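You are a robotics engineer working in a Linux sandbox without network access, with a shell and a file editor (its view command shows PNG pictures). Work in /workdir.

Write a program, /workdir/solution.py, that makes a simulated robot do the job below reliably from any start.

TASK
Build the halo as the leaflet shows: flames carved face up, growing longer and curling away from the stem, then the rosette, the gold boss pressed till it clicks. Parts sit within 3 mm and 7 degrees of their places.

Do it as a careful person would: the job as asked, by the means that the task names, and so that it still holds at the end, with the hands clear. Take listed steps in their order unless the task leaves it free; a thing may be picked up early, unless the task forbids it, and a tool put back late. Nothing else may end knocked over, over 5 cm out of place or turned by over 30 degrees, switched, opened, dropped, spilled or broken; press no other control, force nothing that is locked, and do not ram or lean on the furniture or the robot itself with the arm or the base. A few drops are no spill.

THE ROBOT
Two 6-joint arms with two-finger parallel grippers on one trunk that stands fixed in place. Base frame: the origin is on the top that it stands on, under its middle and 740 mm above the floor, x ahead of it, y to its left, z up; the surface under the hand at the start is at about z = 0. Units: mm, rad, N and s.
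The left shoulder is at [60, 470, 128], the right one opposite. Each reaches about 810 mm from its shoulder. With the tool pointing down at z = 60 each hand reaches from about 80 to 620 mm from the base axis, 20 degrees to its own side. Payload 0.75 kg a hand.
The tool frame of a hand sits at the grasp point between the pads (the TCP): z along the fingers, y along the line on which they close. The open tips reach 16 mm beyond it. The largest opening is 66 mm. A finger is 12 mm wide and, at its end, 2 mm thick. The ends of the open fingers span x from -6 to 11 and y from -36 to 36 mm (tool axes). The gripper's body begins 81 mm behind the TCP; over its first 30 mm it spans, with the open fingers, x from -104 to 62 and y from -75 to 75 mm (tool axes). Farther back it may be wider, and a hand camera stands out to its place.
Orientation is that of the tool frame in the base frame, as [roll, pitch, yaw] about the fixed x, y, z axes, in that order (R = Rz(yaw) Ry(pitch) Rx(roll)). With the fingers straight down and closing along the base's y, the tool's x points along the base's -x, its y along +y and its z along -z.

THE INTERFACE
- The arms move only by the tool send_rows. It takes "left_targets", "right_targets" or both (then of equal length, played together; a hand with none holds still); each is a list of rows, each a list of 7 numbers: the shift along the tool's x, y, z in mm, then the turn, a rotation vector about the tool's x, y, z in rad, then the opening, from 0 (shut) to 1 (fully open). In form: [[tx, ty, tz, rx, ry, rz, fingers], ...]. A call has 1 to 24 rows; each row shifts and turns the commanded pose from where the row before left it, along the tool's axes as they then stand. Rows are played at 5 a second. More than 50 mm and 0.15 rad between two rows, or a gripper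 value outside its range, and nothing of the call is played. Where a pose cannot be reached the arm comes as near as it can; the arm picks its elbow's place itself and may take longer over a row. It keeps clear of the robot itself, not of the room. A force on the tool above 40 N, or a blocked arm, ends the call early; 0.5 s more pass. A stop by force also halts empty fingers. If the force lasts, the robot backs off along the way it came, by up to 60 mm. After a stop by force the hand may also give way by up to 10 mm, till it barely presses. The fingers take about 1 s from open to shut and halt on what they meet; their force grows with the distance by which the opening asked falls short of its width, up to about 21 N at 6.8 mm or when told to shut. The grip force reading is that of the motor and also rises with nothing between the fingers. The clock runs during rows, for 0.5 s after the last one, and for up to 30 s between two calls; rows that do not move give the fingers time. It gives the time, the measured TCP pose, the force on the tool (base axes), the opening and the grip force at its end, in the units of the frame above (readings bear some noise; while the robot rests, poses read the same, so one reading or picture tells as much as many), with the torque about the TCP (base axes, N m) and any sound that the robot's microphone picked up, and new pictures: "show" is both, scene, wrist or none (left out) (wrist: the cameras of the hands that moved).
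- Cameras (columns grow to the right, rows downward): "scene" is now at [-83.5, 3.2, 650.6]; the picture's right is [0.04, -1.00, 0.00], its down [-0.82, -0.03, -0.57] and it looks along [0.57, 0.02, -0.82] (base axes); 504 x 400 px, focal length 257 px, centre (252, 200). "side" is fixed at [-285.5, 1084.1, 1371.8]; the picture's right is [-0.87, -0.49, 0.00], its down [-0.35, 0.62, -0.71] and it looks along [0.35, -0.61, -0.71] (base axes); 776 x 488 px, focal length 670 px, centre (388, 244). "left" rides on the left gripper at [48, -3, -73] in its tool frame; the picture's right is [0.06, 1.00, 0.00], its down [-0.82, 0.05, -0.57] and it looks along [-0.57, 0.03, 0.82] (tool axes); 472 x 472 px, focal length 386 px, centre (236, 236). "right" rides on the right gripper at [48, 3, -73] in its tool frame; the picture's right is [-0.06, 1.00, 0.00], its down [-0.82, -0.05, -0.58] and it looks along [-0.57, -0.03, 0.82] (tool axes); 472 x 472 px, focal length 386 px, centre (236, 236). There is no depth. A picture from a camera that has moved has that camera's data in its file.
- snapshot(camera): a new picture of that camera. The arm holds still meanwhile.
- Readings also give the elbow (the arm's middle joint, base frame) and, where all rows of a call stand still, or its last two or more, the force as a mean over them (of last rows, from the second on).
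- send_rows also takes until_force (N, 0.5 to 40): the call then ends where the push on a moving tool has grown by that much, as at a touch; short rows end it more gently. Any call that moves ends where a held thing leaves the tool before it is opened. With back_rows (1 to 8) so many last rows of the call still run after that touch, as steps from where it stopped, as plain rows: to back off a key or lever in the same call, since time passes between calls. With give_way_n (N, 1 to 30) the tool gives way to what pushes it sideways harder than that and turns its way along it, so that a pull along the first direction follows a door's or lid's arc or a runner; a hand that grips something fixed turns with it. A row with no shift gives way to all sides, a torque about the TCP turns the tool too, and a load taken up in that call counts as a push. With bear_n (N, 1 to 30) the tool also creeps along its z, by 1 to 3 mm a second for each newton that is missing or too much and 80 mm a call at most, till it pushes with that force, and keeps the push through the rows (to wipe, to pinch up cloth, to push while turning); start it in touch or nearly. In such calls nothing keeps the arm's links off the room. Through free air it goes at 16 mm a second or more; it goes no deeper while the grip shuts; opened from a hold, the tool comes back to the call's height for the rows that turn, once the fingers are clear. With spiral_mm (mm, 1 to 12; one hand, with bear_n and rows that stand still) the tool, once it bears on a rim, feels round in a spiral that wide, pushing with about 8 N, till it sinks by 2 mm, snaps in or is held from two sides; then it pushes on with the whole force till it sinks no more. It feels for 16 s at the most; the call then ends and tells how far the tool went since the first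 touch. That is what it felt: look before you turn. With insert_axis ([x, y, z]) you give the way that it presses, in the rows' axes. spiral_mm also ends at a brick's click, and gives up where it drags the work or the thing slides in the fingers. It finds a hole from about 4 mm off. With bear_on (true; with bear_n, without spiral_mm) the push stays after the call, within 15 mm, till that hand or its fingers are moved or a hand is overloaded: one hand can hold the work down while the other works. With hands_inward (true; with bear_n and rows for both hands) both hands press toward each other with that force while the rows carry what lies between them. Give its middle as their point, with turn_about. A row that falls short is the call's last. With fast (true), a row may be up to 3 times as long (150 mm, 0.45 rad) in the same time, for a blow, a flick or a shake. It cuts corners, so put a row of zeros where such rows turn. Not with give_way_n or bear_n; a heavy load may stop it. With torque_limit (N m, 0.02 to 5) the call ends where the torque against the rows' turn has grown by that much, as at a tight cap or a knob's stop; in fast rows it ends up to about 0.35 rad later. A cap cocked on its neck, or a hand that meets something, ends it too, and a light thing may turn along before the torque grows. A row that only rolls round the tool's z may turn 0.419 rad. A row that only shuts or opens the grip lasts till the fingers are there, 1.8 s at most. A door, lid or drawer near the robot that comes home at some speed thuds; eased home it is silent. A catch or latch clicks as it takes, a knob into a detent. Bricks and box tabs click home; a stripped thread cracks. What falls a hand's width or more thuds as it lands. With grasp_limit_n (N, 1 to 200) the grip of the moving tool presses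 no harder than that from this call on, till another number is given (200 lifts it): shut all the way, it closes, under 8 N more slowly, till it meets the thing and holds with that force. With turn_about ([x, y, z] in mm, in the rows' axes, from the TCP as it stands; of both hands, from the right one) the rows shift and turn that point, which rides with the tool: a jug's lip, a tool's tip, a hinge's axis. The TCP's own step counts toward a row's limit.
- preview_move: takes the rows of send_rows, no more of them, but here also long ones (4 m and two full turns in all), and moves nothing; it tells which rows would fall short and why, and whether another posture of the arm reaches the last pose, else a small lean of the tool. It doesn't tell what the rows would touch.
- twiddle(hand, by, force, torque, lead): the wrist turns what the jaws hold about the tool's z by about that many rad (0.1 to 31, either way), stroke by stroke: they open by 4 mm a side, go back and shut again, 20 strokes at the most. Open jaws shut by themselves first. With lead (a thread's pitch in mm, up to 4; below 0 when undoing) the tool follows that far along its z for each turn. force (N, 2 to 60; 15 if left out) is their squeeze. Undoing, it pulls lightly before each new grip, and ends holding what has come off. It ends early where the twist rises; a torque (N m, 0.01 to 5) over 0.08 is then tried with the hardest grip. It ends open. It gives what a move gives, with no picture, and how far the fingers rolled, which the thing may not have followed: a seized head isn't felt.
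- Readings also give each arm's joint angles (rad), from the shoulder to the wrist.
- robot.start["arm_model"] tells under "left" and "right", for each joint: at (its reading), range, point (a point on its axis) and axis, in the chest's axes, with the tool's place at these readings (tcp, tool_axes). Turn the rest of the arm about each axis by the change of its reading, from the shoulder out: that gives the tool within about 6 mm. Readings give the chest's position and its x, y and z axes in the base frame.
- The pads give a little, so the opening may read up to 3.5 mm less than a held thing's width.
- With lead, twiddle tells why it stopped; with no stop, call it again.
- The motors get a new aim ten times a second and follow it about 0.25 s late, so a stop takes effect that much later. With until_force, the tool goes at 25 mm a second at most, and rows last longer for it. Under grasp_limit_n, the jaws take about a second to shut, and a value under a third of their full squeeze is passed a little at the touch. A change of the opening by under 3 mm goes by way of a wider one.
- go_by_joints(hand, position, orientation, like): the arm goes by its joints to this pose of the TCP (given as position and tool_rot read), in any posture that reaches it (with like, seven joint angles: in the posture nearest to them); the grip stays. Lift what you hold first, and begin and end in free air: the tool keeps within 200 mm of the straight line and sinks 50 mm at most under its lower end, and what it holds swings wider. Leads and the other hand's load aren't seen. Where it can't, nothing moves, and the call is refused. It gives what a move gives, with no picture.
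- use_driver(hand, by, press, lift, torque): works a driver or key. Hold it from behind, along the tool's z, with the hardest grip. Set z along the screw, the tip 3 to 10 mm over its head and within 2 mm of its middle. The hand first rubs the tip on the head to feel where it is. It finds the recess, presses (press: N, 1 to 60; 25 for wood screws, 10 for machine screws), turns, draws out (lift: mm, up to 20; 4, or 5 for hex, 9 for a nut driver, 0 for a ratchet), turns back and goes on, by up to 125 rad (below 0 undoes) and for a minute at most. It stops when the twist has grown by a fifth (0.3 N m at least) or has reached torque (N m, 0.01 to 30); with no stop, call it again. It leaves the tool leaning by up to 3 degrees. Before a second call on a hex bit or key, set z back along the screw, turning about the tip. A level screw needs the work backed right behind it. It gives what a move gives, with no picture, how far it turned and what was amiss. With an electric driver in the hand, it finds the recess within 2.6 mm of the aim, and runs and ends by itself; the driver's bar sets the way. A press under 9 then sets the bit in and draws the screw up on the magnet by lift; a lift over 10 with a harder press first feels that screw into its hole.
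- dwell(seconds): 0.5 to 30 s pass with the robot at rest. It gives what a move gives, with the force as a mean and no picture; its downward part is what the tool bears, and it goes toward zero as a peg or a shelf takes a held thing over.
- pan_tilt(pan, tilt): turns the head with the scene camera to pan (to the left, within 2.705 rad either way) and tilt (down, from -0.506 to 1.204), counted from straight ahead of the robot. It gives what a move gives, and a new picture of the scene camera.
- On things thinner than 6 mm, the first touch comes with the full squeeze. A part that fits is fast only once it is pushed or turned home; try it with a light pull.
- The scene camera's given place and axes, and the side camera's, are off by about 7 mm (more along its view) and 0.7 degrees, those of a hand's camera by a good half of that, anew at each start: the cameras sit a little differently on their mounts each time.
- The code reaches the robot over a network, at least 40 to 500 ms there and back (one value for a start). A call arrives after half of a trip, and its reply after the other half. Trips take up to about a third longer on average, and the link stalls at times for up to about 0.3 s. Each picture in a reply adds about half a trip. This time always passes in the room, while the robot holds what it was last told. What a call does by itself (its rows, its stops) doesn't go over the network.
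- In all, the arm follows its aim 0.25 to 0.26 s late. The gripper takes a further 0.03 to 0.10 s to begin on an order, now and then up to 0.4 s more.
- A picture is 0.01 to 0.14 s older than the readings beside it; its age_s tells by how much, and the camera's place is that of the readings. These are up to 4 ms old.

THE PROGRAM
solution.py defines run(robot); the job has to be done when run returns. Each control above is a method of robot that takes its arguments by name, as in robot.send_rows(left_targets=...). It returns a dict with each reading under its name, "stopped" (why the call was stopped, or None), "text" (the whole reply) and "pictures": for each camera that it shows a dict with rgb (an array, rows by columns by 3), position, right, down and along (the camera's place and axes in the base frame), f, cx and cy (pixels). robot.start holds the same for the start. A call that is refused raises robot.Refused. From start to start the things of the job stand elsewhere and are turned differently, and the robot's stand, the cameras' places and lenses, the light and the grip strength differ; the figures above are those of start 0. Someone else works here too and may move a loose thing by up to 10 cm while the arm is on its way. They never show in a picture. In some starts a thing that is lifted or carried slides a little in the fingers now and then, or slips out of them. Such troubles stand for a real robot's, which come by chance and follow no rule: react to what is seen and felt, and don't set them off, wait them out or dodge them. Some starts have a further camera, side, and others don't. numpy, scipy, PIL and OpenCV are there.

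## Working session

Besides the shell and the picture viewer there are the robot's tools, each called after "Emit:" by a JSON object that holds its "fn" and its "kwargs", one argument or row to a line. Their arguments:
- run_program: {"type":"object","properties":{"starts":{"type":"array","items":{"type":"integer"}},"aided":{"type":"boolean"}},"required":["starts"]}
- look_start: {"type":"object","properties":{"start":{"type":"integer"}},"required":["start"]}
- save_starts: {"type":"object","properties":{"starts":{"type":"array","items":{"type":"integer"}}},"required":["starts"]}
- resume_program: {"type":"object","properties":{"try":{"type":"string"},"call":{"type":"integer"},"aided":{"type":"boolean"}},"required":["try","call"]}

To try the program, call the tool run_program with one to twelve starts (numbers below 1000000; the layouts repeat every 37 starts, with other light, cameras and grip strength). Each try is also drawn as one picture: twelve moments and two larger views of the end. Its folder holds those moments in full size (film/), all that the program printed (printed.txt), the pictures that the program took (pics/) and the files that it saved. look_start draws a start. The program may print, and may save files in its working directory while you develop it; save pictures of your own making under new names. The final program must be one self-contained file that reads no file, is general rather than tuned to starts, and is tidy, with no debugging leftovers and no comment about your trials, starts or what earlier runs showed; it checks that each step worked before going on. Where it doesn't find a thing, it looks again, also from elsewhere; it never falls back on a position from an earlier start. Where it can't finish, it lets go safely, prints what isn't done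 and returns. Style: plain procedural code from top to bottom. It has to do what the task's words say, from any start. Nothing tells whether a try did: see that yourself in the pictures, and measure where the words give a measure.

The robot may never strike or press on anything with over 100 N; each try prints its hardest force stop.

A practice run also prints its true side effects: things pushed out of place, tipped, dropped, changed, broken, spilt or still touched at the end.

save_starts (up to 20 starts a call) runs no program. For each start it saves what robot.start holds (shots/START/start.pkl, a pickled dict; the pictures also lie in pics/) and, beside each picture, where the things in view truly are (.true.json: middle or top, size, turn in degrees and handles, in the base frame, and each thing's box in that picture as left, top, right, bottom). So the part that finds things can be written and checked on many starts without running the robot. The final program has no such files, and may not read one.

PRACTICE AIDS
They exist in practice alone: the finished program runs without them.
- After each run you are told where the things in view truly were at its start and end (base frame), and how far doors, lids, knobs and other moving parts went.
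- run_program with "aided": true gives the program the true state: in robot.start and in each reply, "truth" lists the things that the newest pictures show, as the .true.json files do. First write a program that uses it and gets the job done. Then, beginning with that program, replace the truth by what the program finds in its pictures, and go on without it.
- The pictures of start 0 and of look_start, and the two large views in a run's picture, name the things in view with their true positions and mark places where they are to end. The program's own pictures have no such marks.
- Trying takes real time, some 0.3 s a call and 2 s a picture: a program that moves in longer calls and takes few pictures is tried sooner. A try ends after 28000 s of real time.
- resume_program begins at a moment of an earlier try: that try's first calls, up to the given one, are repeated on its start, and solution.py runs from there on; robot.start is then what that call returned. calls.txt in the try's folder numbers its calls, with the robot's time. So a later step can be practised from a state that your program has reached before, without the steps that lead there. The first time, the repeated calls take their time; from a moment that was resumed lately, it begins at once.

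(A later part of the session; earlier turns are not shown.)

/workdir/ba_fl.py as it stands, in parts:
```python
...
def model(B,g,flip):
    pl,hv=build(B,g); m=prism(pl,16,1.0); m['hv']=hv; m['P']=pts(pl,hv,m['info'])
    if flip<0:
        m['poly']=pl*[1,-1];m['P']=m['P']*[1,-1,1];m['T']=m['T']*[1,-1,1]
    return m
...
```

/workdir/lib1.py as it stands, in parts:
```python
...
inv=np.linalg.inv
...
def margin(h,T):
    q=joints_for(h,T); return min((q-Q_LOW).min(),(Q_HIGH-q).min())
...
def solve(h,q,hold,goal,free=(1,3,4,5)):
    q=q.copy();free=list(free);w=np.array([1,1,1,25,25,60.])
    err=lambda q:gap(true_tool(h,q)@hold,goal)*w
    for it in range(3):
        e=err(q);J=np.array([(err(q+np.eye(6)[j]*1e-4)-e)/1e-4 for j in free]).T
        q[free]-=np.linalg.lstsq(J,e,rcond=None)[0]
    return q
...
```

```bash
mkdir -p /workdir/p && cd /workdir/p && cat > a_base.py <<'E'
"""Builds the flame halo: disc, nine flames, rosette and boss.

Poses are 4x4 matrices in the base frame; lengths are in mm and angles in rad. A part's own frame lies on its
underside: under the middle of a round part, and at a flame's root with x towards its tip.
"""
import cv2
import numpy as np
from numpy.linalg import inv, norm
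from scipy.optimize import least_squares
from scipy.spatial.distance import cdist
from scipy.spatial.transform import Rotation

ARM = {}    # for each hand: joint aim and reading, grip, calibration, and what it holds
ROOM = {}   # the robot, its last reply, the edges of the table and the places of the parts


# ---------------------------------------------------------------- rigid motions

def turn(vector):
    angle = np.sqrt(vector[0] ** 2 + vector[1] ** 2 + vector[2] ** 2)
    if angle < 1e-12:
        return np.eye(3)
    x, y, z = np.asarray(vector) / angle
    cross = np.array([[0, -z, y], [z, 0, -x], [-y, x, 0]])
    return np.eye(3) + np.sin(angle) * cross + (1 - np.cos(angle)) * cross @ cross


def frame(position=(0, 0, 0), axes=np.eye(3)):
    pose = np.eye(4)
    pose[:3, :3], pose[:3, 3] = axes, position
    return pose


def shift(x, y, z):
    return frame((x, y, z))


def rx(angle):
    c, s = np.cos(angle), np.sin(angle)
    return np.array([[1, 0, 0, 0], [0, c, -s, 0], [0, s, c, 0], [0, 0, 0, 1]])


def ry(angle):
    c, s = np.cos(angle), np.sin(angle)
    return np.array([[c, 0, s, 0], [0, 1, 0, 0], [-s, 0, c, 0], [0, 0, 0, 1]])


def rz(angle):
    c, s = np.cos(angle), np.sin(angle)
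    return np.array([[c, -s, 0, 0], [s, c, 0, 0], [0, 0, 1, 0], [0, 0, 0, 1]])


def flat(x, y, angle):
    return shift(x, y, 0) @ rz(angle)


def lifted(pose, height):
    return shift(0, 0, height) @ pose


def apply(pose, points):
    return np.asarray(points, float) @ pose[:3, :3].T + pose[:3, 3]


def heading(pose):
    return np.arctan2(pose[1, 0], pose[0, 0])


def level(pose):
    return flat(pose[0, 3], pose[1, 3], heading(pose))


def slant(pose):
    return np.arccos(min(pose[2, 2], 1))


def twist(pose):
    """A pose as six numbers: its shift and its rotation vector."""
    return np.r_[pose[:3, 3], Rotation.from_matrix(pose[:3, :3]).as_rotvec()]


def gap(a, b):
    """Shift and rotation vector from pose b to pose a, in base axes."""
    return twist(frame(a[:3, 3] - b[:3, 3], a[:3, :3] @ b[:3, :3].T))


# ---------------------------------------------------------------- the parts

DISC, ROSETTE, BOSS = 'disc', 'rosette', 'boss'

# Flame bodies seen from above, carved face up, as they sit left of the crown.
FLAME_BODY = {
    'crown': [(0, -17.9), (16.3, -20.2), (20.5, -20.4), (24.8, -19.8), (27, -16.6), (32.9, -16.1), (40.1, -14.2),
              (51.7, -9.5), (53.7, -7.4), (77.5, -1.7), (80.2, -0.6), (80.2, 0.6), (77.5, 1.7), (53.7, 7.4),
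              (51.7, 9.5), (40.1, 14.2), (32.9, 16.1), (27, 16.6), (24.8, 19.8), (20.5, 20.4), (16.3, 20.2),
              (0, 17.9)],
    'long': [(0, -17.5), (7.1, -19.6), (13.6, -21.1), (15.4, -21.2), (16.9, -18.4), (23.7, -20.1), (29, -20.6),
             (39.2, -20.6), (40.7, -19.4), (48.7, -21), (58.9, -24.2), (61.4, -24.1), (67.3, -26), (67, -24.4),
             (50.4, -10.5), (47.6, -7), (35.8, 5.1), (32.1, 8.2), (27.7, 11.1), (26.3, 14.3), (25, 15.4),
             (20.9, 17.4), (16.3, 18.4), (6.1, 17.8), (3.8, 18.7), (0, 17.7)],
    'medium': [(0, -17.5), (5.8, -19.6), (11.3, -21.1), (12.5, -21.1), (13.7, -18.3), (18.2, -19.6), (22.1, -20.1),
               (31.8, -19.8), (33.3, -18.5), (39.2, -19.3), (45.6, -21.2), (54.6, -22.4), (54.9, -21.9), (54.8, -21),
               (48.2, -15.4), (41.1, -8.7), (29.6, 5.5), (26.5, 8.6), (22.9, 11.1), (21.7, 14.5), (20.4, 15.5),
               (17.7, 17.2), (13.7, 18.4), (7.1, 17.7), (1.7, 18.4), (0, 17.2)],
    'short': [(0, -18.2), (5.2, -20.1), (9, -21.3), (10.1, -21.3), (11, -18.5), (16, -19.9), (20.6, -19.8),
              (25.8, -18.9), (26.9, -17.4), (32, -17.7), (37.1, -18.8), (40.9, -18.2), (44.3, -19.1), (44.2, -17.2),
              (33.6, -7.1), (31.1, -3.1), (22.3, 8.7), (18.5, 11.9), (17.2, 15.8), (13.4, 18.2), (10.7, 18.7),
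              (7.1, 18.2), (1.7, 18.7), (0, 17.8)],
    'tiny': [(0, -18.1), (5.5, -20.6), (7.5, -21), (8, -18.7), (14.3, -19.2), (19.1, -17.4), (20.1, -15.9),
             (24.4, -15.7), (28.7, -16), (30.2, -15), (32.9, -15), (33.1, -13.5), (25, -5), (16.5, 9.6),
             (13.8, 12.3), (13, 15.9), (10.6, 18.1), (8.2, 18.9), (2.9, 17.9), (1.9, 18.8), (0, 17.7)]}


def edge_samples(low, top, step):
    """Points, with their directions, along the lower, upper and jutting upright edges of a solid."""
    sense = np.sign(cv2.contourArea(low[:, :2].astype(np.float32), True))
    points, ways = [], []
    for i in range(len(low)):
        edges = [(ring[i - 1], ring[i]) for ring in (low, top)]
        before, after = low[i - 1] - low[i - 2], low[i] - low[i - 1]
        if sense * np.cross(before, after)[2] > 0.3 * norm(before) * norm(after):
            edges.append((low[i - 1], top[i - 1]))
        for a, b in edges:
            count = max(1, round(norm(b - a) / step))
            points += [a + (b - a) * (k + 0.5) / count for k in range(count)]
            ways += [(b - a) / norm(b - a)] * count
    return np.c_[points, ways]


def model_of(solids, step=1.0):
    """A model made of solids, each given by its lower and its upper ring of corners."""
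    samples = np.concatenate([edge_samples(low, top, step) for low, top in solids])
    moments = cv2.moments(solids[0][0][:, :2].astype(np.float32))
    centre = np.array([moments['m10'] / moments['m00'], moments['m01'] / moments['m00'], 7])
    return dict(solids=solids, points=samples[:, :3], ways=samples[:, 3:], centre=centre, area=moments['m00'],
                rim=samples[samples[:, 2] == 0, :3][::3])


def prism(outline, height):
    outline = np.array(outline, float)[:, :2]
    return np.c_[outline, np.zeros(len(outline))], np.c_[outline, np.broadcast_to(height, len(outline))]


def circle(radius, z, count=24):
    angles = np.arange(count) * 2 * np.pi / count
    return np.c_[radius * np.cos(angles), radius * np.sin(angles), np.full(count, z)]


def flame_model(size, side):
    tenon = [(0, 16), (0, 5.68), (-14.15, 9.2), (-14.15, -9.2), (0, -5.68), (0, -16)]
    heights = [14.8, 16, 16, 16, 16, 14.8] + [13.6] * len(FLAME_BODY[size])
    return model_of([prism(np.array(tenon + FLAME_BODY[size]) * [1, side], heights)])


def disc_model():
    side = [(65, -21.12, 0), (65, -6.02, 0), (50.98, -9.55, 0), (50.98, 9.55, 0), (65, 6.02, 0)]
    rim = [corner[:2] for k in range(-4, 5) for corner in apply(rz(k * np.pi / 5), side)]
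    stem = [(-65, 21.12), (-65.1, 16.83), (-71.33, 15.54), (-95.06, 10.97), (-117, 11)]
    return model_of([prism(rim + stem + [(x, -y) for x, y in stem[:0:-1]], 15.2)], 1.5)


def rosette_model():
    angles = np.linspace(-1.24, 1.24, 9)[:-1]
    petal = np.c_[18 + 9.2 * np.cos(angles), 9.2 * np.sin(angles), 0 * angles]
    return model_of([prism(np.concatenate([apply(rz(k * np.pi / 4), petal) for k in range(8)]), 10.6)], 1.2)


def boss_model():
    rings = [circle(*ring) for ring in ((11.05, 0), (11.05, 8.5), (10.2, 11.7), (7.8, 14.5), (4.2, 16.4))]
    return model_of(list(zip(rings, rings[1:])))


def list_parts():
    """All parts in the leaflet's order: model, place on the disc, and how each is gripped and fitted.

    grip is where the fingertips go, width what they hold there, entry the height of the underside where it meets
    the slot or the peg, nose the point that enters, and turns the number of ways in which the part fits.
    """
    parts = {DISC: dict(disc_model(), place=np.eye(4), grip=(0, 0, 20), width=8, turns=1)}
    for k, size in enumerate(FLAME_BODY):
        for side, word in ((1, 'left '), (-1, 'right ')) if k else ((0, ''),):
            parts[f'{word}{size} flame'] = dict(
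                flame_model(size, side or 1), place=rz(side * k * np.pi / 5) @ shift(65.4, 0, 0),
                grip=(12.5, -1.2 * side, 2.5), width=40, entry=16, nose=(-5, 0, 0), turns=1)
    parts[ROSETTE] = dict(rosette_model(), place=shift(0, 0, 16), grip=(0, 0, 2.5), width=52, entry=38,
                          nose=(0, 0, 0), turns=8)
    parts[BOSS] = dict(boss_model(), place=shift(0, 0, 29), grip=(0, 0, 2.5), width=22, entry=38,
                       nose=(0, 0, 0), turns=12)
    return parts


PART = list_parts()
ORDER = list(PART)[1:]
FLAMES = ORDER[:-2]


def halo_model(names):
    """The disc with these parts in their places."""
    return model_of([tuple(apply(PART[name]['place'], ring) for ring in solid)
                     for name in [DISC, *names] for solid in PART[name]['solids']], 1.5)


E
cat > b_arm.py <<'E'
# ---------------------------------------------------------------- the arms

SIDE = {'left': 1, 'right': -1}
SHOULDER = {hand: np.array([60., 470 * side, 128]) for hand, side in SIDE.items()}
UPPER_ARM, FOREARM, WRIST, CRANK = 305.9, 300.0, 199.7, 0.1974
JOINT_LOW = np.array([-3.0, -1.8, 0.5, -1.5, 0.2, -2.94])
JOINT_HIGH = np.array([3.0, 1.2, 3.05, 1.5, 2.18, 2.94])
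DOWN = np.diag([-1., 1, -1, 1])     # tool pointing down
TIP = shift(3.5, 0, 16)             # between the fingertips, in the tool frame
FULL_OPENING = 66
TRAVEL_HEIGHT = 62                  # of the fingertips
HAND_SHAPE = np.array([(x, side * y, z) for side in (1, -1) for x, y, z in (
    (-2, 30, 16), (9, 30, 16), (3, 10, 16), (-15, 48, -20), (15, 48, -20), (-22, 70, -60), (0, 72, -60), (22, 70, -60),
    (62, 12, -75), (40, 30, -80), (62, 12, -111), (-60, 25, -100), (-104, 12, -111), (-104, 12, -150),
    (50, 50, -200), (-50, 50, -200))])


def forward(hand, q):
    return (frame(SHOULDER[hand]) @ rz(q[0]) @ ry(q[1] + CRANK) @ shift(0, 0, UPPER_ARM) @ ry(q[2] - CRANK)
            @ shift(0, 0, FOREARM) @ rz(q[3]) @ ry(q[4]) @ rz(q[5]) @ shift(0, 0, WRIST))


def inverse(hand, pose):
    w = pose[:3, 3] - WRIST * pose[:3, 2] - SHOULDER[hand]
    waist = np.arctan2(w[1], w[0])
    elbow = np.arccos(np.clip((w @ w - UPPER_ARM ** 2 - FOREARM ** 2) / (2 * UPPER_ARM * FOREARM), -1, 1))
    up = (np.arctan2(np.hypot(w[0], w[1]), w[2])
          - np.arctan2(FOREARM * np.sin(elbow), UPPER_ARM + FOREARM * np.cos(elbow)))
    m = (rz(waist) @ ry(up + elbow)).T @ pose
    return np.array([waist, up - CRANK, elbow + CRANK, np.arctan2(m[1, 2], m[0, 2]),
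                     np.arccos(np.clip(m[2, 2], -1, 1)), np.arctan2(m[2, 1], -m[2, 0])])


def tool_at(hand, q):
    """Where the tool truly is when the joints read q."""
    return forward(hand, q + ARM[hand]['calibration'][:6])


def tool(hand):
    return tool_at(hand, ARM[hand]['q'])


def joints_for(hand, pose):
    return inverse(hand, pose) - ARM[hand]['calibration'][:6]


def mount(hand, calibration=None):
    """The hand camera's pose in the tool frame."""
    c = ARM[hand]['calibration'] if calibration is None else calibration
    return ARM[hand]['mount'] @ frame(c[6:9], turn(c[9:]))


def azimuth(hand, point):
    return np.arctan2(point[1] - SHOULDER[hand][1], point[0] - SHOULDER[hand][0])


def read_pose(reply, hand):
    return frame(reply[hand + '_position'], Rotation.from_euler('xyz', reply[hand + '_tool_rot']).as_matrix())


def camera_pose(picture):
    return frame(picture['position'], np.array([picture['right'], picture['down'], picture['along']]).T)


def opening(hand):
    return ROOM['reply'][hand + '_opening']


def clear(points, spare=0):
    """Whether points keep off the table, the mast, the shoulders, the walls and the leaning leaflets."""
    x, y, z = points.T
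    mast = np.hypot(x + 0.3 * np.maximum(z - 95, 0), y) - np.interp(z, (20, 40), (54, 32))
    shoulder = np.hypot(x - 60, abs(y) - 470) - np.interp(z, (95, 135), (93, 62))
    behind = np.minimum(np.interp(y, *ROOM['foot']) + 0.65 * z, ROOM['back wall']) - x - 8
    return z.min() > -8 and min(mast.min(), shoulder.min(), behind.min(), y.min() - ROOM['right wall'] - 8) > spare


def allowed(hand, q, spare=0):
    """Whether the arm may take these joint angles, with so many mm to spare."""
    return (min((q - JOINT_LOW).min(), (JOINT_HIGH - q).min()) > 0.015 * spare
            and clear(apply(tool_at(hand, q), HAND_SHAPE), spare)
            and clear(apply(forward(hand, q), HAND_SHAPE[6:]) + [0, 0, 4], spare - 2))


def raised(pose):
    return lifted(pose, max(0, TRAVEL_HEIGHT - (pose @ TIP)[2, 3]))


def reaches(hand, pose, spare=0):
    """Whether the tool can come down to a pose from the travel height."""
    return all(allowed(hand, joints_for(hand, p), spare) for p in (pose, raised(pose)))


def send(hand, aims, still=2, look=False, **options):
    """Plays joint aims as rows of tool steps. Tells whether all of them were played."""
    arm = ARM[hand]
    poses = [forward(hand, q) for q in [arm['aim'], *aims]]
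    steps = [twist(inv(a) @ b).tolist() for a, b in zip(poses, poses[1:])] + [[0.] * 6] * still
    rows = [step + [min(arm['grip'] / FULL_OPENING, 1.)] for step in steps]
    arm['aim'], complete = ([arm['aim'], *aims])[-1], True
    while rows and complete:
        show = 'wrist' if look and len(rows) <= 24 else 'none'
        reply = ROOM['robot'].send_rows(**{hand + '_targets': rows[:24]}, show=show, **options)
        rows, complete = rows[24:], not reply['stopped'] and 'out of reach' not in reply['text']
        ROOM['reply'], arm['q'] = reply, inverse(hand, read_pose(reply, hand))
        dbg_call(hand, reply, complete) #dbg
    if hand in reply.get('pictures', {}):
        arm['q'] = inverse(hand, camera_pose(reply['pictures'][hand]) @ inv(arm['mount']))
    if not complete:
        arm['aim'] = arm['q']
    return complete


def set_grip(hand, width, look=False):
    ARM[hand]['grip'] = float(width)
    return send(hand, [], still=5, look=look)


def line(hand, start, end, step):
    """Joint angles along a straight line of the tool; the wrist rolls evenly and never through its end stop."""
    ends = []
    for q in (start, end):
        pose = forward(hand, q)
        lean = twist(pose @ rz(q[0] - q[5]) @ DOWN)[3:]
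        ends.append(np.r_[pose[:3, 3], lean, q[0] - azimuth(hand, pose[:3, 3]), q[5]])
    change = ends[1] - ends[0]
    count = int(max(norm(change[:3]) / step, norm(gap(forward(hand, start), forward(hand, end))[3:]) / 0.12,
                    abs(change[7] - (end[0] - start[0])) / 0.12)) + 1
    between = [ends[0] + change * k / count for k in range(1, count)]
    return [inverse(hand, frame(v[:3], turn(v[3:6])) @ DOWN @ rz(v[7] - v[6] - azimuth(hand, v)))
            for v in between] + [end]


def slack(hand, q, sense):
    """How far the aim of each joint has to lead it, for friction and weight, when it moves in this sense."""
    load = 6.29 * np.sin(q[1] + CRANK) + 3.81 * np.sin(q[1] + q[2])
    rising = np.array([2, 9 - 1.5 * load, 7, 3, 2, 4]) / 1000 + ARM[hand]['lead'][0]
    falling = np.array([-4, -5 - 3.2 * load, -6, -3, -6, -5]) / 1000 + ARM[hand]['lead'][1]
    return np.where(sense > 0, rising, falling)


def drive(hand, path, learn=True, **options):
    """Takes the joints along a path, easing into its end, and learns their slack from where they stop."""
    arm = ARM[hand]
    before, end = [arm['q'], *path][-2:]
    length = norm(gap(forward(hand, before), forward(hand, end)) * [1, 1, 1, 200, 200, 200])
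    path = path[:-1] + [end + (before - end) * left / length for left in (12, 5, 1.5) if left < 0.7 * length] + [end]
    aim, reached, run, aims = arm['aim'], arm['q'], np.zeros(6), []
    for q in path:
        change = q - reached
        moving = abs(change) > 0.0008
        new = np.where(moving, q + slack(hand, q, change), aim)
        reached = np.where(moving, q, reached)
        run = np.where(moving, np.where(run * change > 0, run + change, change), run)
        step = gap(forward(hand, new), forward(hand, aim))
        count = int(max(norm(step[:3]) / 47, norm(step[3:]) / 0.14)) + 1
        aims += [aim + (new - aim) * (k + 1) / count for k in range(count)]
        aim = new
    complete = send(hand, aims, **options)
    if complete and learn:
        arm['lead'] += 0.3 * (end - arm['q']).clip(-0.012, 0.012) * np.array([run > 0.006, run < -0.006])
    dbg_miss(hand, end) #dbg
    return complete


def move(hand, pose, step=15, **options):
    return drive(hand, line(hand, ARM[hand]['q'], joints_for(hand, pose), step), **options)


def travel(hand, pose, **options):
    """Goes up, across and down to a pose; by way of the open table where the straight way is not clear."""
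    other = 'left' if hand == 'right' else 'right'
    if not ARM[other]['parked']:
        park(other)
    ARM[hand]['parked'] = False
    up, over = joints_for(hand, raised(tool(hand))), joints_for(hand, raised(pose))
    step = 30 if ARM[hand]['hold'] is not None else 42
    routes = [[up, over]]
    for x, y in ((280, 120), (330, 270)):
        hub = joints_for(hand, shift(x, SIDE[hand] * y, TRAVEL_HEIGHT + 20) @ DOWN)
        routes.append([up, np.r_[hub[:5], up[5]], np.r_[hub[:5], over[5]], over])
    paths = [[q for a, b in zip(route, route[1:]) for q in line(hand, a, b, step)] for route in routes]
    path = min(paths, key=lambda p: sum(not allowed(hand, q, -2) for q in p))
    path = line(hand, ARM[hand]['q'], up, 15) + path
    if raised(pose)[2, 3] > pose[2, 3] + 1:
        path += [over] + line(hand, over, joints_for(hand, pose), 15)
    return drive(hand, path, **options)


def park(hand):
    """Takes a hand up and aside, clear of the work and of the head camera's view."""
    other = 'left' if hand == 'right' else 'right'
    was_parked, ARM[other]['parked'] = ARM[other]['parked'], True
    travel(hand, shift(250, 430 * SIDE[hand], 230) @ DOWN, still=0)
    ARM[hand]['parked'], ARM[other]['parked'] = True, was_parked


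def wiggle(hand, goal, nose, top, bottom, size=0.01, **options):
    """Lowers the held part's nose onto a goal while the wrist circles, so that it finds its way in."""
    arm = ARM[hand]
    start, free, weights = arm['q'], [1, 3, 4, 5], np.array([1, 1, 1, 25, 25, 60])
    rising, falling = slack(hand, start, np.ones(6)), slack(hand, start, -np.ones(6))
    lead = np.r_[(arm['aim'] - start)[:3], (rising + falling)[3:] / 2]
    lead[1] = np.clip(lead[1], rising[1] - 0.003, rising[1] + 0.003)
    held, aims, q = arm['hold'] @ frame(nose), [], start.copy()
    for row in range(24):
        target = lifted(level(goal), top + (bottom - top) * (row + 1) / 24) @ frame(nose)
        for _ in range(2):
            errors = np.array([gap(tool_at(hand, q + d) @ held, target) * weights
                               for d in [np.zeros(6), *np.eye(6)[free] * 1e-4]])
            q[free] -= np.linalg.lstsq((errors[1:] - errors[0]).T / 1e-4, errors[0], rcond=None)[0]
        phase = row * np.pi / 4
        circling = np.array([0, 0, 0, np.cos(phase), np.sin(phase), 1.5 * np.sin(1.5 * phase)])
        aims.append(q + lead + size * min(1, (23 - row) / 4) * circling)
    return send(hand, aims, still=0, **options)


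E
cat > c_see.py <<'E'
# ---------------------------------------------------------------- pictures

def tones(colours):
    """How red and how yellow colours are, whatever their brightness."""
    red, green, blue = np.moveaxis(colours, -1, 0)
    return (red - green) / (red + green + 12), (green - blue) / (green + blue + 12)


def warmth(view, colours):
    """How far colours are from the table's towards wood or gold."""
    red, yellow = tones(colours)
    return np.maximum(red - view['table'][0], yellow - view['table'][1])


def view_of(picture, pose):
    image = picture['rgb'].astype(np.float32)
    smooth = cv2.GaussianBlur(image, (0, 0), 0.9)
    red, yellow = tones(smooth)
    greenest = red < np.percentile(red, 20)
    view = dict(image=image, smooth=smooth, pose=pose, lens=(picture['f'], picture['cx'] - 0.5, picture['cy'] - 0.5),
                table=(np.median(red[greenest]), np.median(yellow[greenest])), hidden=np.zeros(red.shape, np.uint8))
    view['warmth'] = warmth(view, smooth)
    return view


def hand_view(hand):
    """The picture that the hand's camera has of this moment, with what the fingers hide."""
    if hand not in ROOM['reply'].get('pictures', {}):
        send(hand, [], look=True)
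    view = view_of(ROOM['reply']['pictures'][hand], tool(hand) @ mount(hand))
    inner = opening(hand) / 2
    fingers = [[np.array([[8.5 + 0.19 * s, side * inner, 16 - s], [8.5 + 0.19 * s, side * outer, 16 - s],
                          [-1.5 - 0.37 * s, side * outer, 16 - s], [-1.5 - 0.37 * s, side * inner, 16 - s]])
                for s, outer in ((0, inner + 2), (70, inner + 41))] for side in (1, -1)]
    view.update(hand=hand, q=ARM[hand]['q'], hidden=cover(view, dict(solids=fingers), tool(hand), 15))
    return view


def project(lens, points):
    return points[..., :2] / np.maximum(points[..., 2:], 5) * lens[0] + lens[1:]


def on_table(view, pixel, height=7):
    ray = view['pose'][:3, :3] @ np.r_[(np.asarray(pixel) - view['lens'][1:]) / view['lens'][0], 1]
    return view['pose'][:3, 3] + ray * (height - view['pose'][2, 3]) / min(ray[2], -0.01)


def paint(shape, lens, model, seen):
    """The silhouette of a model whose pose in the camera's frame is seen."""
    mask = np.zeros(shape, np.uint8)
    for solid in model['solids']:
        low, top = [np.round(project(lens, apply(seen, ring)).clip(-9000, 9000) * 16).astype(np.int32)
                    for ring in solid]
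        cv2.fillPoly(mask, [low], 1, shift=4)
        cv2.fillPoly(mask, [top], 1, shift=4)
        for side in np.stack([low, np.roll(low, -1, 0), np.roll(top, -1, 0), top], 1):
            cv2.fillConvexPoly(mask, side, 1, shift=4)
    return mask


def cover(view, model, pose, grown=11):
    """The pixels that a model at a pose takes up, with a margin."""
    mask = paint(view['warmth'].shape, view['lens'], model, inv(view['pose']) @ pose)
    return cv2.dilate(mask, np.ones((grown, grown)))


def sample(mask, pixels, outside):
    columns, rows = np.round(pixels).astype(int).T
    inside = (columns >= 0) & (rows >= 0) & (columns < mask.shape[1]) & (rows < mask.shape[0])
    return np.where(inside, mask[rows.clip(0, mask.shape[0] - 1), columns.clip(0, mask.shape[1] - 1)], outside)


def contour(view, model, seen, hidden):
    """The model's points that lie on its visible outline, with their pixels and outward normals."""
    f, cx, cy = view['lens']
    points = apply(seen, model['points'])
    pixels = project(view['lens'], points)
    along = project(view['lens'], points + 0.1 * model['ways'] @ seen[:3, :3].T) - pixels
    length = norm(along, axis=1)
    normals = np.c_[along[:, 1], -along[:, 0]] / (length[:, None] + 1e-12)
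    mask = paint(np.multiply(hidden.shape, 2), (2 * f, 2 * cx + 0.5, 2 * cy + 0.5), model, seen)
    ahead, behind = [sample(mask, 2 * (pixels + side * normals) + 0.5, 1) for side in (1, -1)]
    normals[ahead > behind] *= -1
    keep = ((ahead != behind) & (sample(mask, 2 * (pixels + 3 * normals) + 0.5, 1) == 0)
            & (sample(mask, 2 * (pixels - 2.5 * normals) + 0.5, 0) == 1) & (length * points[:, 2] > 0.03 * f)
            & (points[:, 2] > 5) & (sample(hidden, pixels, 1) == 0)
            & (pixels > 4).all(1) & (pixels < np.array(hidden.shape[::-1]) - 5).all(1))
    return model['points'][keep], pixels[keep], normals[keep]


def find_edges(view, pixels, normals, reach):
    """For each pixel, how far along its normal the part gives way to the table, and how sure that is."""
    steps = np.arange(-reach - 3, reach + 3.01, 0.5)
    lines = pixels[:, None] + steps[None, :, None] * normals[:, None]
    across = np.c_[-normals[:, 1], normals[:, 0]][:, None]
    profile = np.mean([cv2.remap(view['image'], (lines + k * across).astype(np.float32), None, cv2.INTER_LINEAR,
                                 borderMode=cv2.BORDER_REPLICATE) for k in (-1, 0, 1)], 0)
    n = len(steps) - 12
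    inner, outer = [sum(profile[:, k:k + n] for k in ks) / 3 for ks in ((0, 1, 2), (10, 11, 12))]
    warm_in, warm_out = warmth(view, inner), warmth(view, outer)
    score = (norm(profile[:, 7:n + 7] - profile[:, 5:n + 5], axis=2) * np.exp(-0.8 * (steps[6:n + 6] / reach) ** 2)
             * (warm_in > 0.14) * (warm_in - warm_out > 0.09) * np.interp(warm_out, (0.08, 0.16, 0.25), (1, 0.2, 0)))
    rows, best = np.arange(len(pixels)), score.argmax(1)
    inner, outer = inner[rows, best], outer[rows, best]
    blend = np.einsum('nkc,nc->nk', profile[rows[:, None], best[:, None] + np.arange(13)], outer - inner)
    rise = np.diff(blend, axis=1).clip(0)[:, 2:10] ** 2
    middle = rise @ (np.arange(8) - 3.5) / 2 / (rise.sum(1) + 1e-9)
    glare = 0.34 * (outer - inner).sum(1) / ((outer + inner).sum(1) + 1e-6) - 0.05
    return steps[best + 6] + middle + glare, (score[rows, best] > 0) * (norm(outer - inner, axis=1) / 30).clip(0, 1)


def fit(view, model, pose, spread, reaches, hidden=0, start=None):
    """Fits a model's outline to the picture. spread tells how far it may be from the pose, in its own axes.

    Gives its pose, the information on it, and the number and the share of outline points that agree.
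    """
    expected, prior = inv(view['pose']) @ pose, np.diag(1 / np.array(spread, float) ** 2)
    seen = expected if start is None else inv(view['pose']) @ start
    for reach in reaches:
        points, pixels, normals = contour(view, model, seen, view['hidden'] | hidden)
        if len(points) < 12:
            return dict(pose=pose, count=0, share=0)
        offsets, sure = find_edges(view, pixels, normals, reach)
        edges = pixels + offsets[:, None] * normals
        for k in range(4):
            p = apply(seen, points)
            misses = ((edges - project(view['lens'], p)) * normals).sum(1)
            slope = np.c_[normals, -(normals * p[:, :2]).sum(1) / p[:, 2]] * view['lens'][0] / p[:, 2:] @ seen[:3, :3]
            slope = np.c_[slope, np.cross(points, slope)]
            weights = 4 * sure / (1 + (misses / (max(reach / 4, 0.4) / (1 + k / 2) + 0.15)) ** 2) ** 2
            information = slope.T @ (slope * weights[:, None])
            pull = slope.T @ (weights * misses) - prior @ twist(inv(expected) @ seen)
            change = np.linalg.solve(information + prior, pull)
            seen = seen @ frame(change[:3], turn(change[3:]))
    agree = (sure > 0) & (abs(misses) < max(1, 0.45 * view['lens'][0] / p[:, 2].mean()))
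    dbg_fit(view, edges - misses[:, None] * normals, agree) #dbg
    return dict(pose=view['pose'] @ seen, seen=seen, information=information, count=agree.sum(), share=agree.mean())


def good(found, share=0.65):
    return found['count'] >= 20 and found['share'] >= share


def slide(view, model, pose, reach, angles, scales=(1,), hidden=0):
    """Slides a model's silhouette over the picture, by up to reach pixels, and gives the pose that suits best."""
    signs = ((view['warmth'] - 0.15) / 0.05).clip(-1, 1).astype(np.float32)
    signs[cv2.dilate(view['hidden'] | hidden, np.ones((9, 9))) > 0] = 0
    signs = cv2.copyMakeBorder(signs, reach, reach, reach, reach, cv2.BORDER_CONSTANT, value=0)
    seen, centre, band, trials = inv(view['pose']) @ pose, model['centre'], np.ones((15, 15)), []
    for angle in angles:
        for scale in scales:
            trial = frame(apply(seen, centre) * (scale - 1)) @ seen @ frame(centre) @ rz(angle) @ frame(-centre)
            mask = paint(view['warmth'].shape, view['lens'], model, trial)
            pattern = (mask - cv2.erode(mask, band)).astype(np.float32) - (cv2.dilate(mask, band) - mask)
            _, score, _, place = cv2.minMaxLoc(cv2.matchTemplate(signs, pattern, cv2.TM_CCORR))
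            moved = (np.array(place) - reach) / view['lens'][0] * apply(trial, centre)[2]
            trials.append((score / (abs(pattern).sum() + 1), view['pose'] @ shift(*moved, 0) @ trial))
    return max(trials, key=lambda trial: trial[0])[1]


def blobs(view, threshold):
    """The patches of wood or gold: mask, place on the table, area in square mm, and whether each is seen whole."""
    mask = cv2.morphologyEx((view['warmth'] > threshold).astype(np.uint8), cv2.MORPH_CLOSE, np.ones((3, 3)))
    count, labels, stats, centres = cv2.connectedComponentsWithStats(mask)
    cut = view['hidden'] > 0
    cut[[0, -1]] = cut[:, [0, -1]] = True
    found = []
    for k in np.flatnonzero(stats[1:, 4] >= 12) + 1:
        place, right, below = [on_table(view, centres[k] + step) for step in ((0, 0), (1, 0), (0, 1))]
        area = stats[k, 4] * norm(np.cross(right - place, below - place))
        if (180 < area < 24000 and -30 < place[0] < np.interp(place[1], *ROOM['foot']) + 10
                and ROOM['right wall'] < place[1] < 520):
            patch = labels == k
            found.append(dict(mask=patch, box=stats[k, :4], place=place, area=area, whole=cut[patch].mean() < 0.004))
    return found


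def likeness(view, blob, names):
    """For each of these parts, how well its silhouette can overlap a blob, and at what pose; the best first."""
    f, cx, cy = view['lens']
    x, y, width, height = blob['box']
    side = int(1.5 * max(width, height)) + 2
    left, top, zoom = x + (width - side) / 2, y + (height - side) / 2, 96 / side
    target = cv2.warpAffine(blob['mask'].astype(np.float32), np.array([[zoom, 0, -left * zoom], [0, zoom, -top * zoom]]),
                            (96, 96)) > 0.5
    lens, results = (f * zoom, (cx - left) * zoom, (cy - top) * zoom), []
    for name in names:
        part, trials = PART[name], []
        if 0.75 < blob['area'] / part['area'] < 2.4:
            for angle in np.arange(0, 2 * np.pi / part['turns'] - 0.01, np.pi / 24):
                pose = frame(blob['place']) @ rz(angle) @ frame(-part['centre'])
                mask = paint(target.shape, lens, part, inv(view['pose']) @ pose) > 0
                trials.append(((mask & target).sum() / (mask | target).sum(), name, pose))
            results.append(max(trials, key=lambda trial: trial[0]))
    return sorted(results, key=lambda result: -result[0])


def identify(view, blob):
    """The part that a blob in a hand camera's picture shows, with its pose, or None."""
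    results = []
    for overlap, name, pose in likeness(view, blob, PART)[:3]:
        found = fit(view, PART[name], pose, (6, 6, 4, 0.02, 0.02, 0.2), (6, 4, 3, 2, 2))
        mask = cover(view, PART[name], found['pose'], 1) > 0
        overlap = (mask & blob['mask']).sum() / (mask | blob['mask']).sum()
        dbg_note('   like', name, round(overlap, 2), round(found['share'], 2), found['count'], found['pose'][:3, 3]) #dbg
        if overlap > 0.8 and good(found, 0.7) and abs(found['pose'][2, 3]) < 0.05 * view['pose'][2, 3]:
            results.append((overlap + found['share'], name, found['pose']))
    return max(results, key=lambda result: result[0])[1:] if results else None


def map_table(view):
    """Finds where the table ends in the head camera's picture: at the walls and at the feet of the leaflets."""
    xs, ys = np.arange(0, 800, 3.), np.arange(-720, 600, 3.)
    grid = np.stack(np.meshgrid(xs, ys, [0.], indexing='ij'), -1)[:, :, 0]
    pixels = project(view['lens'], apply(inv(view['pose']), grid)).astype(np.float32)
    red, yellow = tones(cv2.remap(view['smooth'], pixels, None, cv2.INTER_LINEAR))
    green = (yellow - red > 0.5 * (view['table'][1] - view['table'][0])).astype(np.uint8)
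    _, labels, stats, _ = cv2.connectedComponentsWithStats(cv2.morphologyEx(green, cv2.MORPH_OPEN, np.ones((5, 5))))
    table = labels == 1 + stats[1:, 4].argmax()
    far = cv2.morphologyEx((table * xs[:, None]).max(0)[None], cv2.MORPH_CLOSE, np.ones((1, 39)))[0]
    ROOM['right wall'] = np.median(ys[table[(xs > 300) & (xs < 600)].argmax(1)])
    ROOM['back wall'] = np.percentile(far, 90)
    facing = (abs(np.roll(far, 4) - np.roll(far, -4)) < 14) & (far > 380)
    foot = cv2.erode(np.where(facing, far, ROOM['back wall'])[None], np.ones((1, 13)))[0]
    ROOM['foot'] = (ys, foot)


E
cat > dbg.py <<'E'
import pickle, os, time
np.set_printoptions(precision=1,suppress=True,linewidth=170)
DBG=dict(calls=0,log=[],view=None,marks=[],n=0,t0=time.time())
def dbg_note(*a):
    DBG.setdefault('file',open('log.txt','a'));print(*a,file=DBG['file'],flush=True)
def say(*a):
    dbg_note('##',DBG['calls'],*a)
def show6(e): return '[%.1f %.1f %.1f | %.1f %.1f %.1f]'%tuple(np.r_[e[:3],np.degrees(e[3:])])
def dbg_call(hand,r,complete):
    DBG['calls']+=1
    extra=[l for l in r['text'].split('\n') if not l.split(':')[0] in r and not l.startswith(('left','right','chest','head','time'))]
    dbg_note(DBG['calls'],hand[0],'t%.0f'%r['time'],(tool(hand)@TIP)[:3,3],'F',r[hand+'_wrist_force'],'op',r[hand+'_opening'],'P' if r.get('pictures') else '',r.get('sound') or '','' if complete else 'STOP '+str(r['stopped']),' '.join(extra)[:300])
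def dbg_miss(hand,end): dbg_note('    miss',show6(gap(tool(hand)@TIP,tool_at(hand,end)@TIP)))
def dbg_flush():
    v=DBG['view']
    if v is None or not DBG.get('draw',True): return
    o=cv2.resize(v['image'].astype(np.uint8),None,fx=1.5,fy=1.5,interpolation=cv2.INTER_CUBIC)
    for P,A in DBG['marks']:
        for p,a in zip((P+.5)*1.5-.5,A): cv2.circle(o,(int(round(p[0])),int(round(p[1]))),1,(0,255,255) if a else (255,0,255),-1)
    cv2.imwrite('v%03d.jpg'%DBG['n'],o[...,::-1])
def dbg_fit(v,P,A):
    if v is not DBG['view']: DBG.update(view=v,marks=[],n=DBG['calls'])
    DBG['marks'].append((P,A));dbg_flush()
def dbg_save(tag=''):
    pickle.dump((ARM,{k:v for k,v in ROOM.items() if k not in('robot','reply')},DBG['calls']),open('state%03d.pkl'%DBG['calls'],'wb'));say('saved',tag)
def dbg_load(robot,f):
    a,r,DBG['calls']=pickle.load(open(f,'rb'));ARM.update(a);ROOM.update(r,robot=robot,reply=robot.start)
E
cd /workdir; cat > tv.py <<'E'
import sys,os
src=''.join(open('/workdir/p/'+f).read() for f in ('a_base.py','b_arm.py','c_see.py','dbg.py'))
exec(src)
os.chdir('/workdir')
from truths import truth as TR
NAME={'halo disc':DISC,'lotus rosette':ROSETTE,'gold boss':BOSS}
def tpose(t):
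    n=NAME.get(t['name'],t['name']);a=np.radians(t['yaw'])
    if n==DISC: return flat(*t['centre'][:2],a+np.pi/2)@shift(26,0,0)
    if n not in FLAMES: return flat(*t['centre'][:2],a)
    P=PART[n]['solids'][0][0];return flat(*t['centre'][:2],a)@frame(-(P.min(0)+P.max(0))/2)
def places(st): return {NAME.get(n,n):tpose(t) for n,t in TR(st).items()}
def setup(st):
    s=pickle.load(open(f'/workdir/shots/{st}/start.pkl','rb'));ROOM.update(reply=s)
    for h in SIDE:
        T=read_pose(s,h);ARM[h]=dict(aim=inverse(h,T),q=inverse(h,T),calibration=np.zeros(12),mount=inv(T)@camera_pose(s['pictures'][h]),lead=np.zeros((2,6)),hold=None,parked=False,grip=66)
    p=s['pictures']['scene'];v=view_of(p,camera_pose(p));map_table(v);return s,v
DBG['draw']=False
def dbg_note(*a): pass
if __name__=='__main__':
  for st in range(37):
    s,v=setup(st);P=places(st);B=blobs(v,.17)
    C={n:apply(T,PART[n]['centre']) if n in PART else T[:3,3] for n,T in P.items()}
    miss=[n[:9] for n in PART if n in C and min(norm((b['place']-C[n])[:2]) for b in B)>25]
    extra=[(b['place'][:2].round().tolist(),int(b['area'])) for b in B if min(norm((b['place']-c)[:2]) for c in C.values())>30]
    d=max([r for b in B for r in likeness(v,b,[DISC])],key=lambda r:r[0],default=None)
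    ys,ft=ROOM['foot'];lf=P.get('halo leaflet')
    print(st,'wall',ROOM['right wall'],ROOM['back wall'],'foot',[int(np.interp(y,ys,ft)) for y in range(-400,500,100)],'L',None if lf is None else (lf[:2,3]-[96,0]),'disc',d and (round(d[0],2),show6(gap(d[2],P[DISC]))),miss,extra)
E
python3 tv.py
```

```text
0 wall -585.0 753.0 foot [750, 750, 531, 531, 531, 534, 537, 750, 753] L None disc (np.float64(0.93), '[10.8 -2.3 0.0 | 0.0 0.0 -1.0]') [] [([73.0, -539.0], 379)]
1 wall -567.0 729.0 foot [729, 726, 519, 519, 516, 516, 516, 729, 729] L [523. -10.] disc (np.float64(0.84), '[-4.3 1.5 0.0 | 0.0 0.0 0.0]') ['right med', 'boss'] [([700.0, -459.0], 1360), ([350.0, 401.0], 1718), ([238.0, 448.0], 722), ([67.0, -527.0], 2613), ([21.0, -483.0], 2523)]
2 wall -594.0 714.0 foot [714, 714, 510, 507, 507, 507, 714, 711, 714] L [523. -10.] disc (np.float64(0.87), '[-10.0 -19.4 -0.0 | 0.0 0.0 2.5]') ['left long', 'left tiny'] [([493.0, 324.0], 1655), ([548.0, -347.0], 297), ([333.0, 510.0], 16858), ([236.0, 425.0], 801)]
3 wall -567.0 729.0 foot [687, 729, 729, 513, 513, 516, 516, 729, 729] L [516.  43.] disc (np.float64(0.88), '[-3.2 7.4 0.0 | 0.0 0.0 -1.0]') [] [([244.0, 466.0], 859)]
4 wall -564.0 666.0 foot [666, 666, 426, 426, 429, 432, 435, 666, 666] L [438.  -2.] disc (np.float64(0.82), '[-4.4 -3.4 0.0 | 0.0 0.0 0.0]') [] [([192.0, 441.0], 802), ([1.0, -495.0], 320)]
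5 wall -567.0 714.0 foot [708, 708, 507, 507, 507, 507, 507, 711, 714] L None disc (np.float64(0.81), '[-9.7 -1.7 0.0 | 0.0 0.0 0.0]') [] [([465.0, 91.0], 243)]
6 wall -588.0 753.0 foot [753, 753, 513, 513, 513, 513, 513, 753, 753] L [500. -10.] disc (np.float64(0.91), '[6.1 0.1 0.0 | 0.0 0.0 -2.0]') ['boss'] [([570.0, -335.0], 183), ([252.0, 468.0], 1026)]
7 wall -573.0 738.0 foot [738, 738, 483, 483, 483, 486, 738, 723, 738] L [480. -44.] disc (np.float64(0.85), '[2.8 2.0 0.0 | 0.0 0.0 -3.0]') [] [([243.0, 458.0], 876)]
8 wall -555.0 711.0 foot [711, 708, 507, 504, 504, 504, 504, 711, 711] L [520. -15.] disc (np.float64(0.86), '[-8.0 10.1 0.0 | 0.0 0.0 -3.0]') [] [([238.0, 459.0], 902)]
9 wall -594.0 762.0 foot [759, 756, 513, 513, 510, 510, 762, 741, 738] L None disc (np.float64(0.85), '[7.9 -10.5 0.0 | 0.0 0.0 0.5]') ['left shor', 'boss'] [([494.0, -436.0], 2726)]
10 wall -576.0 687.0 foot [687, 687, 459, 456, 450, 450, 687, 621, 687] L [456. -60.] disc (np.float64(0.84), '[-2.7 1.8 0.0 | 0.0 0.0 -3.0]') [] [([244.0, 464.0], 755)]
11 wall -549.0 678.0 foot [678, 720, 507, 507, 507, 510, 513, 573, 678] L [513.  -7.] disc (np.float64(0.8), '[-3.0 12.6 0.0 | 0.0 0.0 -3.0]') [] [([250.0, 465.0], 923)]
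12 wall -642.0 687.0 foot [684, 687, 468, 468, 465, 465, 669, 621, 687] L [473. -60.] disc (np.float64(0.86), '[-7.2 -9.7 0.0 | 0.0 0.0 -1.0]') [] [([287.0, 477.0], 19295)]
13 wall -573.0 708.0 foot [708, 705, 506, 504, 504, 504, 526, 708, 708] L [523. -10.] disc (np.float64(0.82), '[-12.9 -6.5 0.0 | 0.0 0.0 -0.0]') ['left tiny'] [([284.0, 510.0], 969), ([235.0, 438.0], 826), ([60.0, -539.0], 308)]
14 wall -558.0 699.0 foot [699, 699, 501, 501, 501, 501, 504, 594, 435] L [523. -10.] disc (np.float64(0.88), '[-17.5 5.6 0.0 | 0.0 0.0 3.5]') ['right sho'] [([231.0, 464.0], 938)]
15 wall -597.0 684.0 foot [681, 681, 456, 453, 453, 456, 456, 684, 684] L [456.   7.] disc (np.float64(0.89), '[-1.0 -13.4 0.0 | 0.0 0.0 0.5]') [] [([197.0, 444.0], 874)]
16 wall -582.0 720.0 foot [720, 720, 456, 462, 480, 492, 654, 720, 720] L [483. -65.] disc (np.float64(0.83), '[-7.5 -4.2 0.0 | 0.0 0.0 3.0]') ['boss'] [([240.0, 443.0], 892)]
17 wall -582.0 672.0 foot [672, 669, 462, 462, 462, 462, 462, 666, 666] L None disc (np.float64(0.8), '[-9.6 -6.8 0.0 | 0.0 0.0 -2.5]') [] [([500.0, -332.0], 485)]
18 wall -597.0 750.0 foot [747, 747, 533, 531, 528, 528, 750, 744, 744] L None disc (np.float64(0.86), '[5.7 -10.7 0.0 | 0.0 0.0 3.5]') ['crown fla'] []
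19 wall -582.0 720.0 foot [717, 720, 507, 501, 498, 495, 669, 669, 720] L [514. -43.] disc (np.float64(0.84), '[-10.3 -3.8 0.0 | 0.0 0.0 -2.0]') ['boss'] []
20 wall -636.0 729.0 foot [726, 729, 507, 510, 513, 517, 723, 723, 723] L None disc (np.float64(0.87), '[-5.4 -8.9 0.0 | 0.0 0.0 -1.0]') [] [([69.0, -549.0], 1025), ([27.0, -478.0], 193), ([-5.0, -512.0], 281)]
21 wall -600.0 753.0 foot [753, 750, 534, 534, 534, 534, 534, 750, 750] L None disc (np.float64(0.89), '[5.3 -1.2 0.0 | 0.0 0.0 -2.5]') [] []
22 wall -576.0 723.0 foot [723, 723, 723, 513, 513, 510, 510, 723, 723] L [523.  51.] disc (np.float64(0.88), '[-8.9 -4.2 0.0 | 0.0 0.0 -1.0]') [] [([641.0, 402.0], 456), ([235.0, 450.0], 868)]
23 wall -588.0 735.0 foot [735, 732, 525, 522, 522, 522, 525, 735, 735] L [523. -10.] disc (np.float64(0.85), '[-0.4 -3.5 0.0 | 0.0 0.0 -1.5]') ['left tiny'] [([242.0, 460.0], 873)]
24 wall -570.0 738.0 foot [735, 735, 732, 507, 507, 507, 507, 510, 735] L None disc (np.float64(0.87), '[-0.6 5.4 0.0 | 0.0 0.0 -0.5]') [] []
25 wall -576.0 729.0 foot [720, 717, 513, 513, 516, 516, 516, 723, 726] L None disc (np.float64(0.86), '[-10.1 -4.5 0.0 | 0.0 0.0 0.5]') [] []
26 wall -588.0 672.0 foot [672, 672, 453, 453, 450, 450, 450, 612, 672] L [463.   9.] disc (np.float64(0.89), '[-7.3 -10.2 0.0 | 0.0 0.0 2.0]') ['boss'] [([505.0, -339.0], 920), ([187.0, 444.0], 839)]
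27 wall -576.0 681.0 foot [678, 678, 675, 459, 459, 459, 462, 681, 669] L None disc (np.float64(0.89), '[-6.7 0.6 0.0 | 0.0 0.0 2.5]') [] [([509.0, -327.0], 852)]
28 wall -570.0 717.0 foot [714, 714, 492, 492, 492, 492, 492, 711, 717] L [505.  -3.] disc (np.float64(0.89), '[-7.0 0.1 0.0 | 0.0 0.0 -1.5]') [] [([547.0, -324.0], 741), ([236.0, 449.0], 918)]
29 wall -564.0 708.0 foot [708, 708, 480, 474, 468, 468, 537, 438, 708] L [493. -43.] disc (np.float64(0.85), '[-12.0 -5.0 0.0 | 0.0 0.0 3.5]') ['left medi', 'right med'] [([543.0, -320.0], 764), ([283.0, 500.0], 970), ([233.0, 438.0], 818)]
30 wall -573.0 741.0 foot [741, 741, 531, 531, 528, 525, 525, 735, 735] L None disc (np.float64(0.86), '[2.5 6.4 -0.0 | 0.0 0.0 2.0]') ['boss'] []
31 wall -561.0 729.0 foot [720, 720, 498, 498, 504, 507, 513, 726, 726] L None disc (np.float64(0.84), '[-10.2 10.6 0.0 | 0.0 0.0 -4.0]') [] [([-12.0, -480.0], 310)]
32 wall -588.0 762.0 foot [762, 759, 546, 546, 546, 546, 546, 759, 762] L [523. -10.] disc (np.float64(0.87), '[13.5 1.5 0.0 | 0.0 0.0 3.0]') [] [([258.0, 458.0], 953)]
33 wall -579.0 735.0 foot [732, 729, 729, 498, 498, 501, 507, 513, 732] L None disc (np.float64(0.87), '[-1.5 3.2 0.0 | 0.0 0.0 1.0]') ['boss'] []
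34 wall -615.0 687.0 foot [687, 462, 462, 468, 471, 477, 687, 687, 687] L [461. -99.] disc (np.float64(0.88), '[3.7 9.1 0.0 | 0.0 0.0 -0.0]') [] [([267.0, 505.0], 5364), ([201.0, 415.0], 813)]
35 wall -720.0 744.0 foot [519, 522, 522, 522, 744, 747, 744, 744, 531] L None disc (np.float64(0.84), '[-3.2 -0.4 0.0 | 0.0 0.0 -1.0]') [] [([247.0, 257.0], 722), ([21.0, 463.0], 854)]
36 wall -558.0 714.0 foot [714, 711, 510, 510, 510, 510, 513, 672, 714] L [523. -10.] disc (np.float64(0.82), '[-8.9 10.2 0.0 | 0.0 0.0 -1.5]') ['boss'] [([241.0, 459.0], 893)]
```

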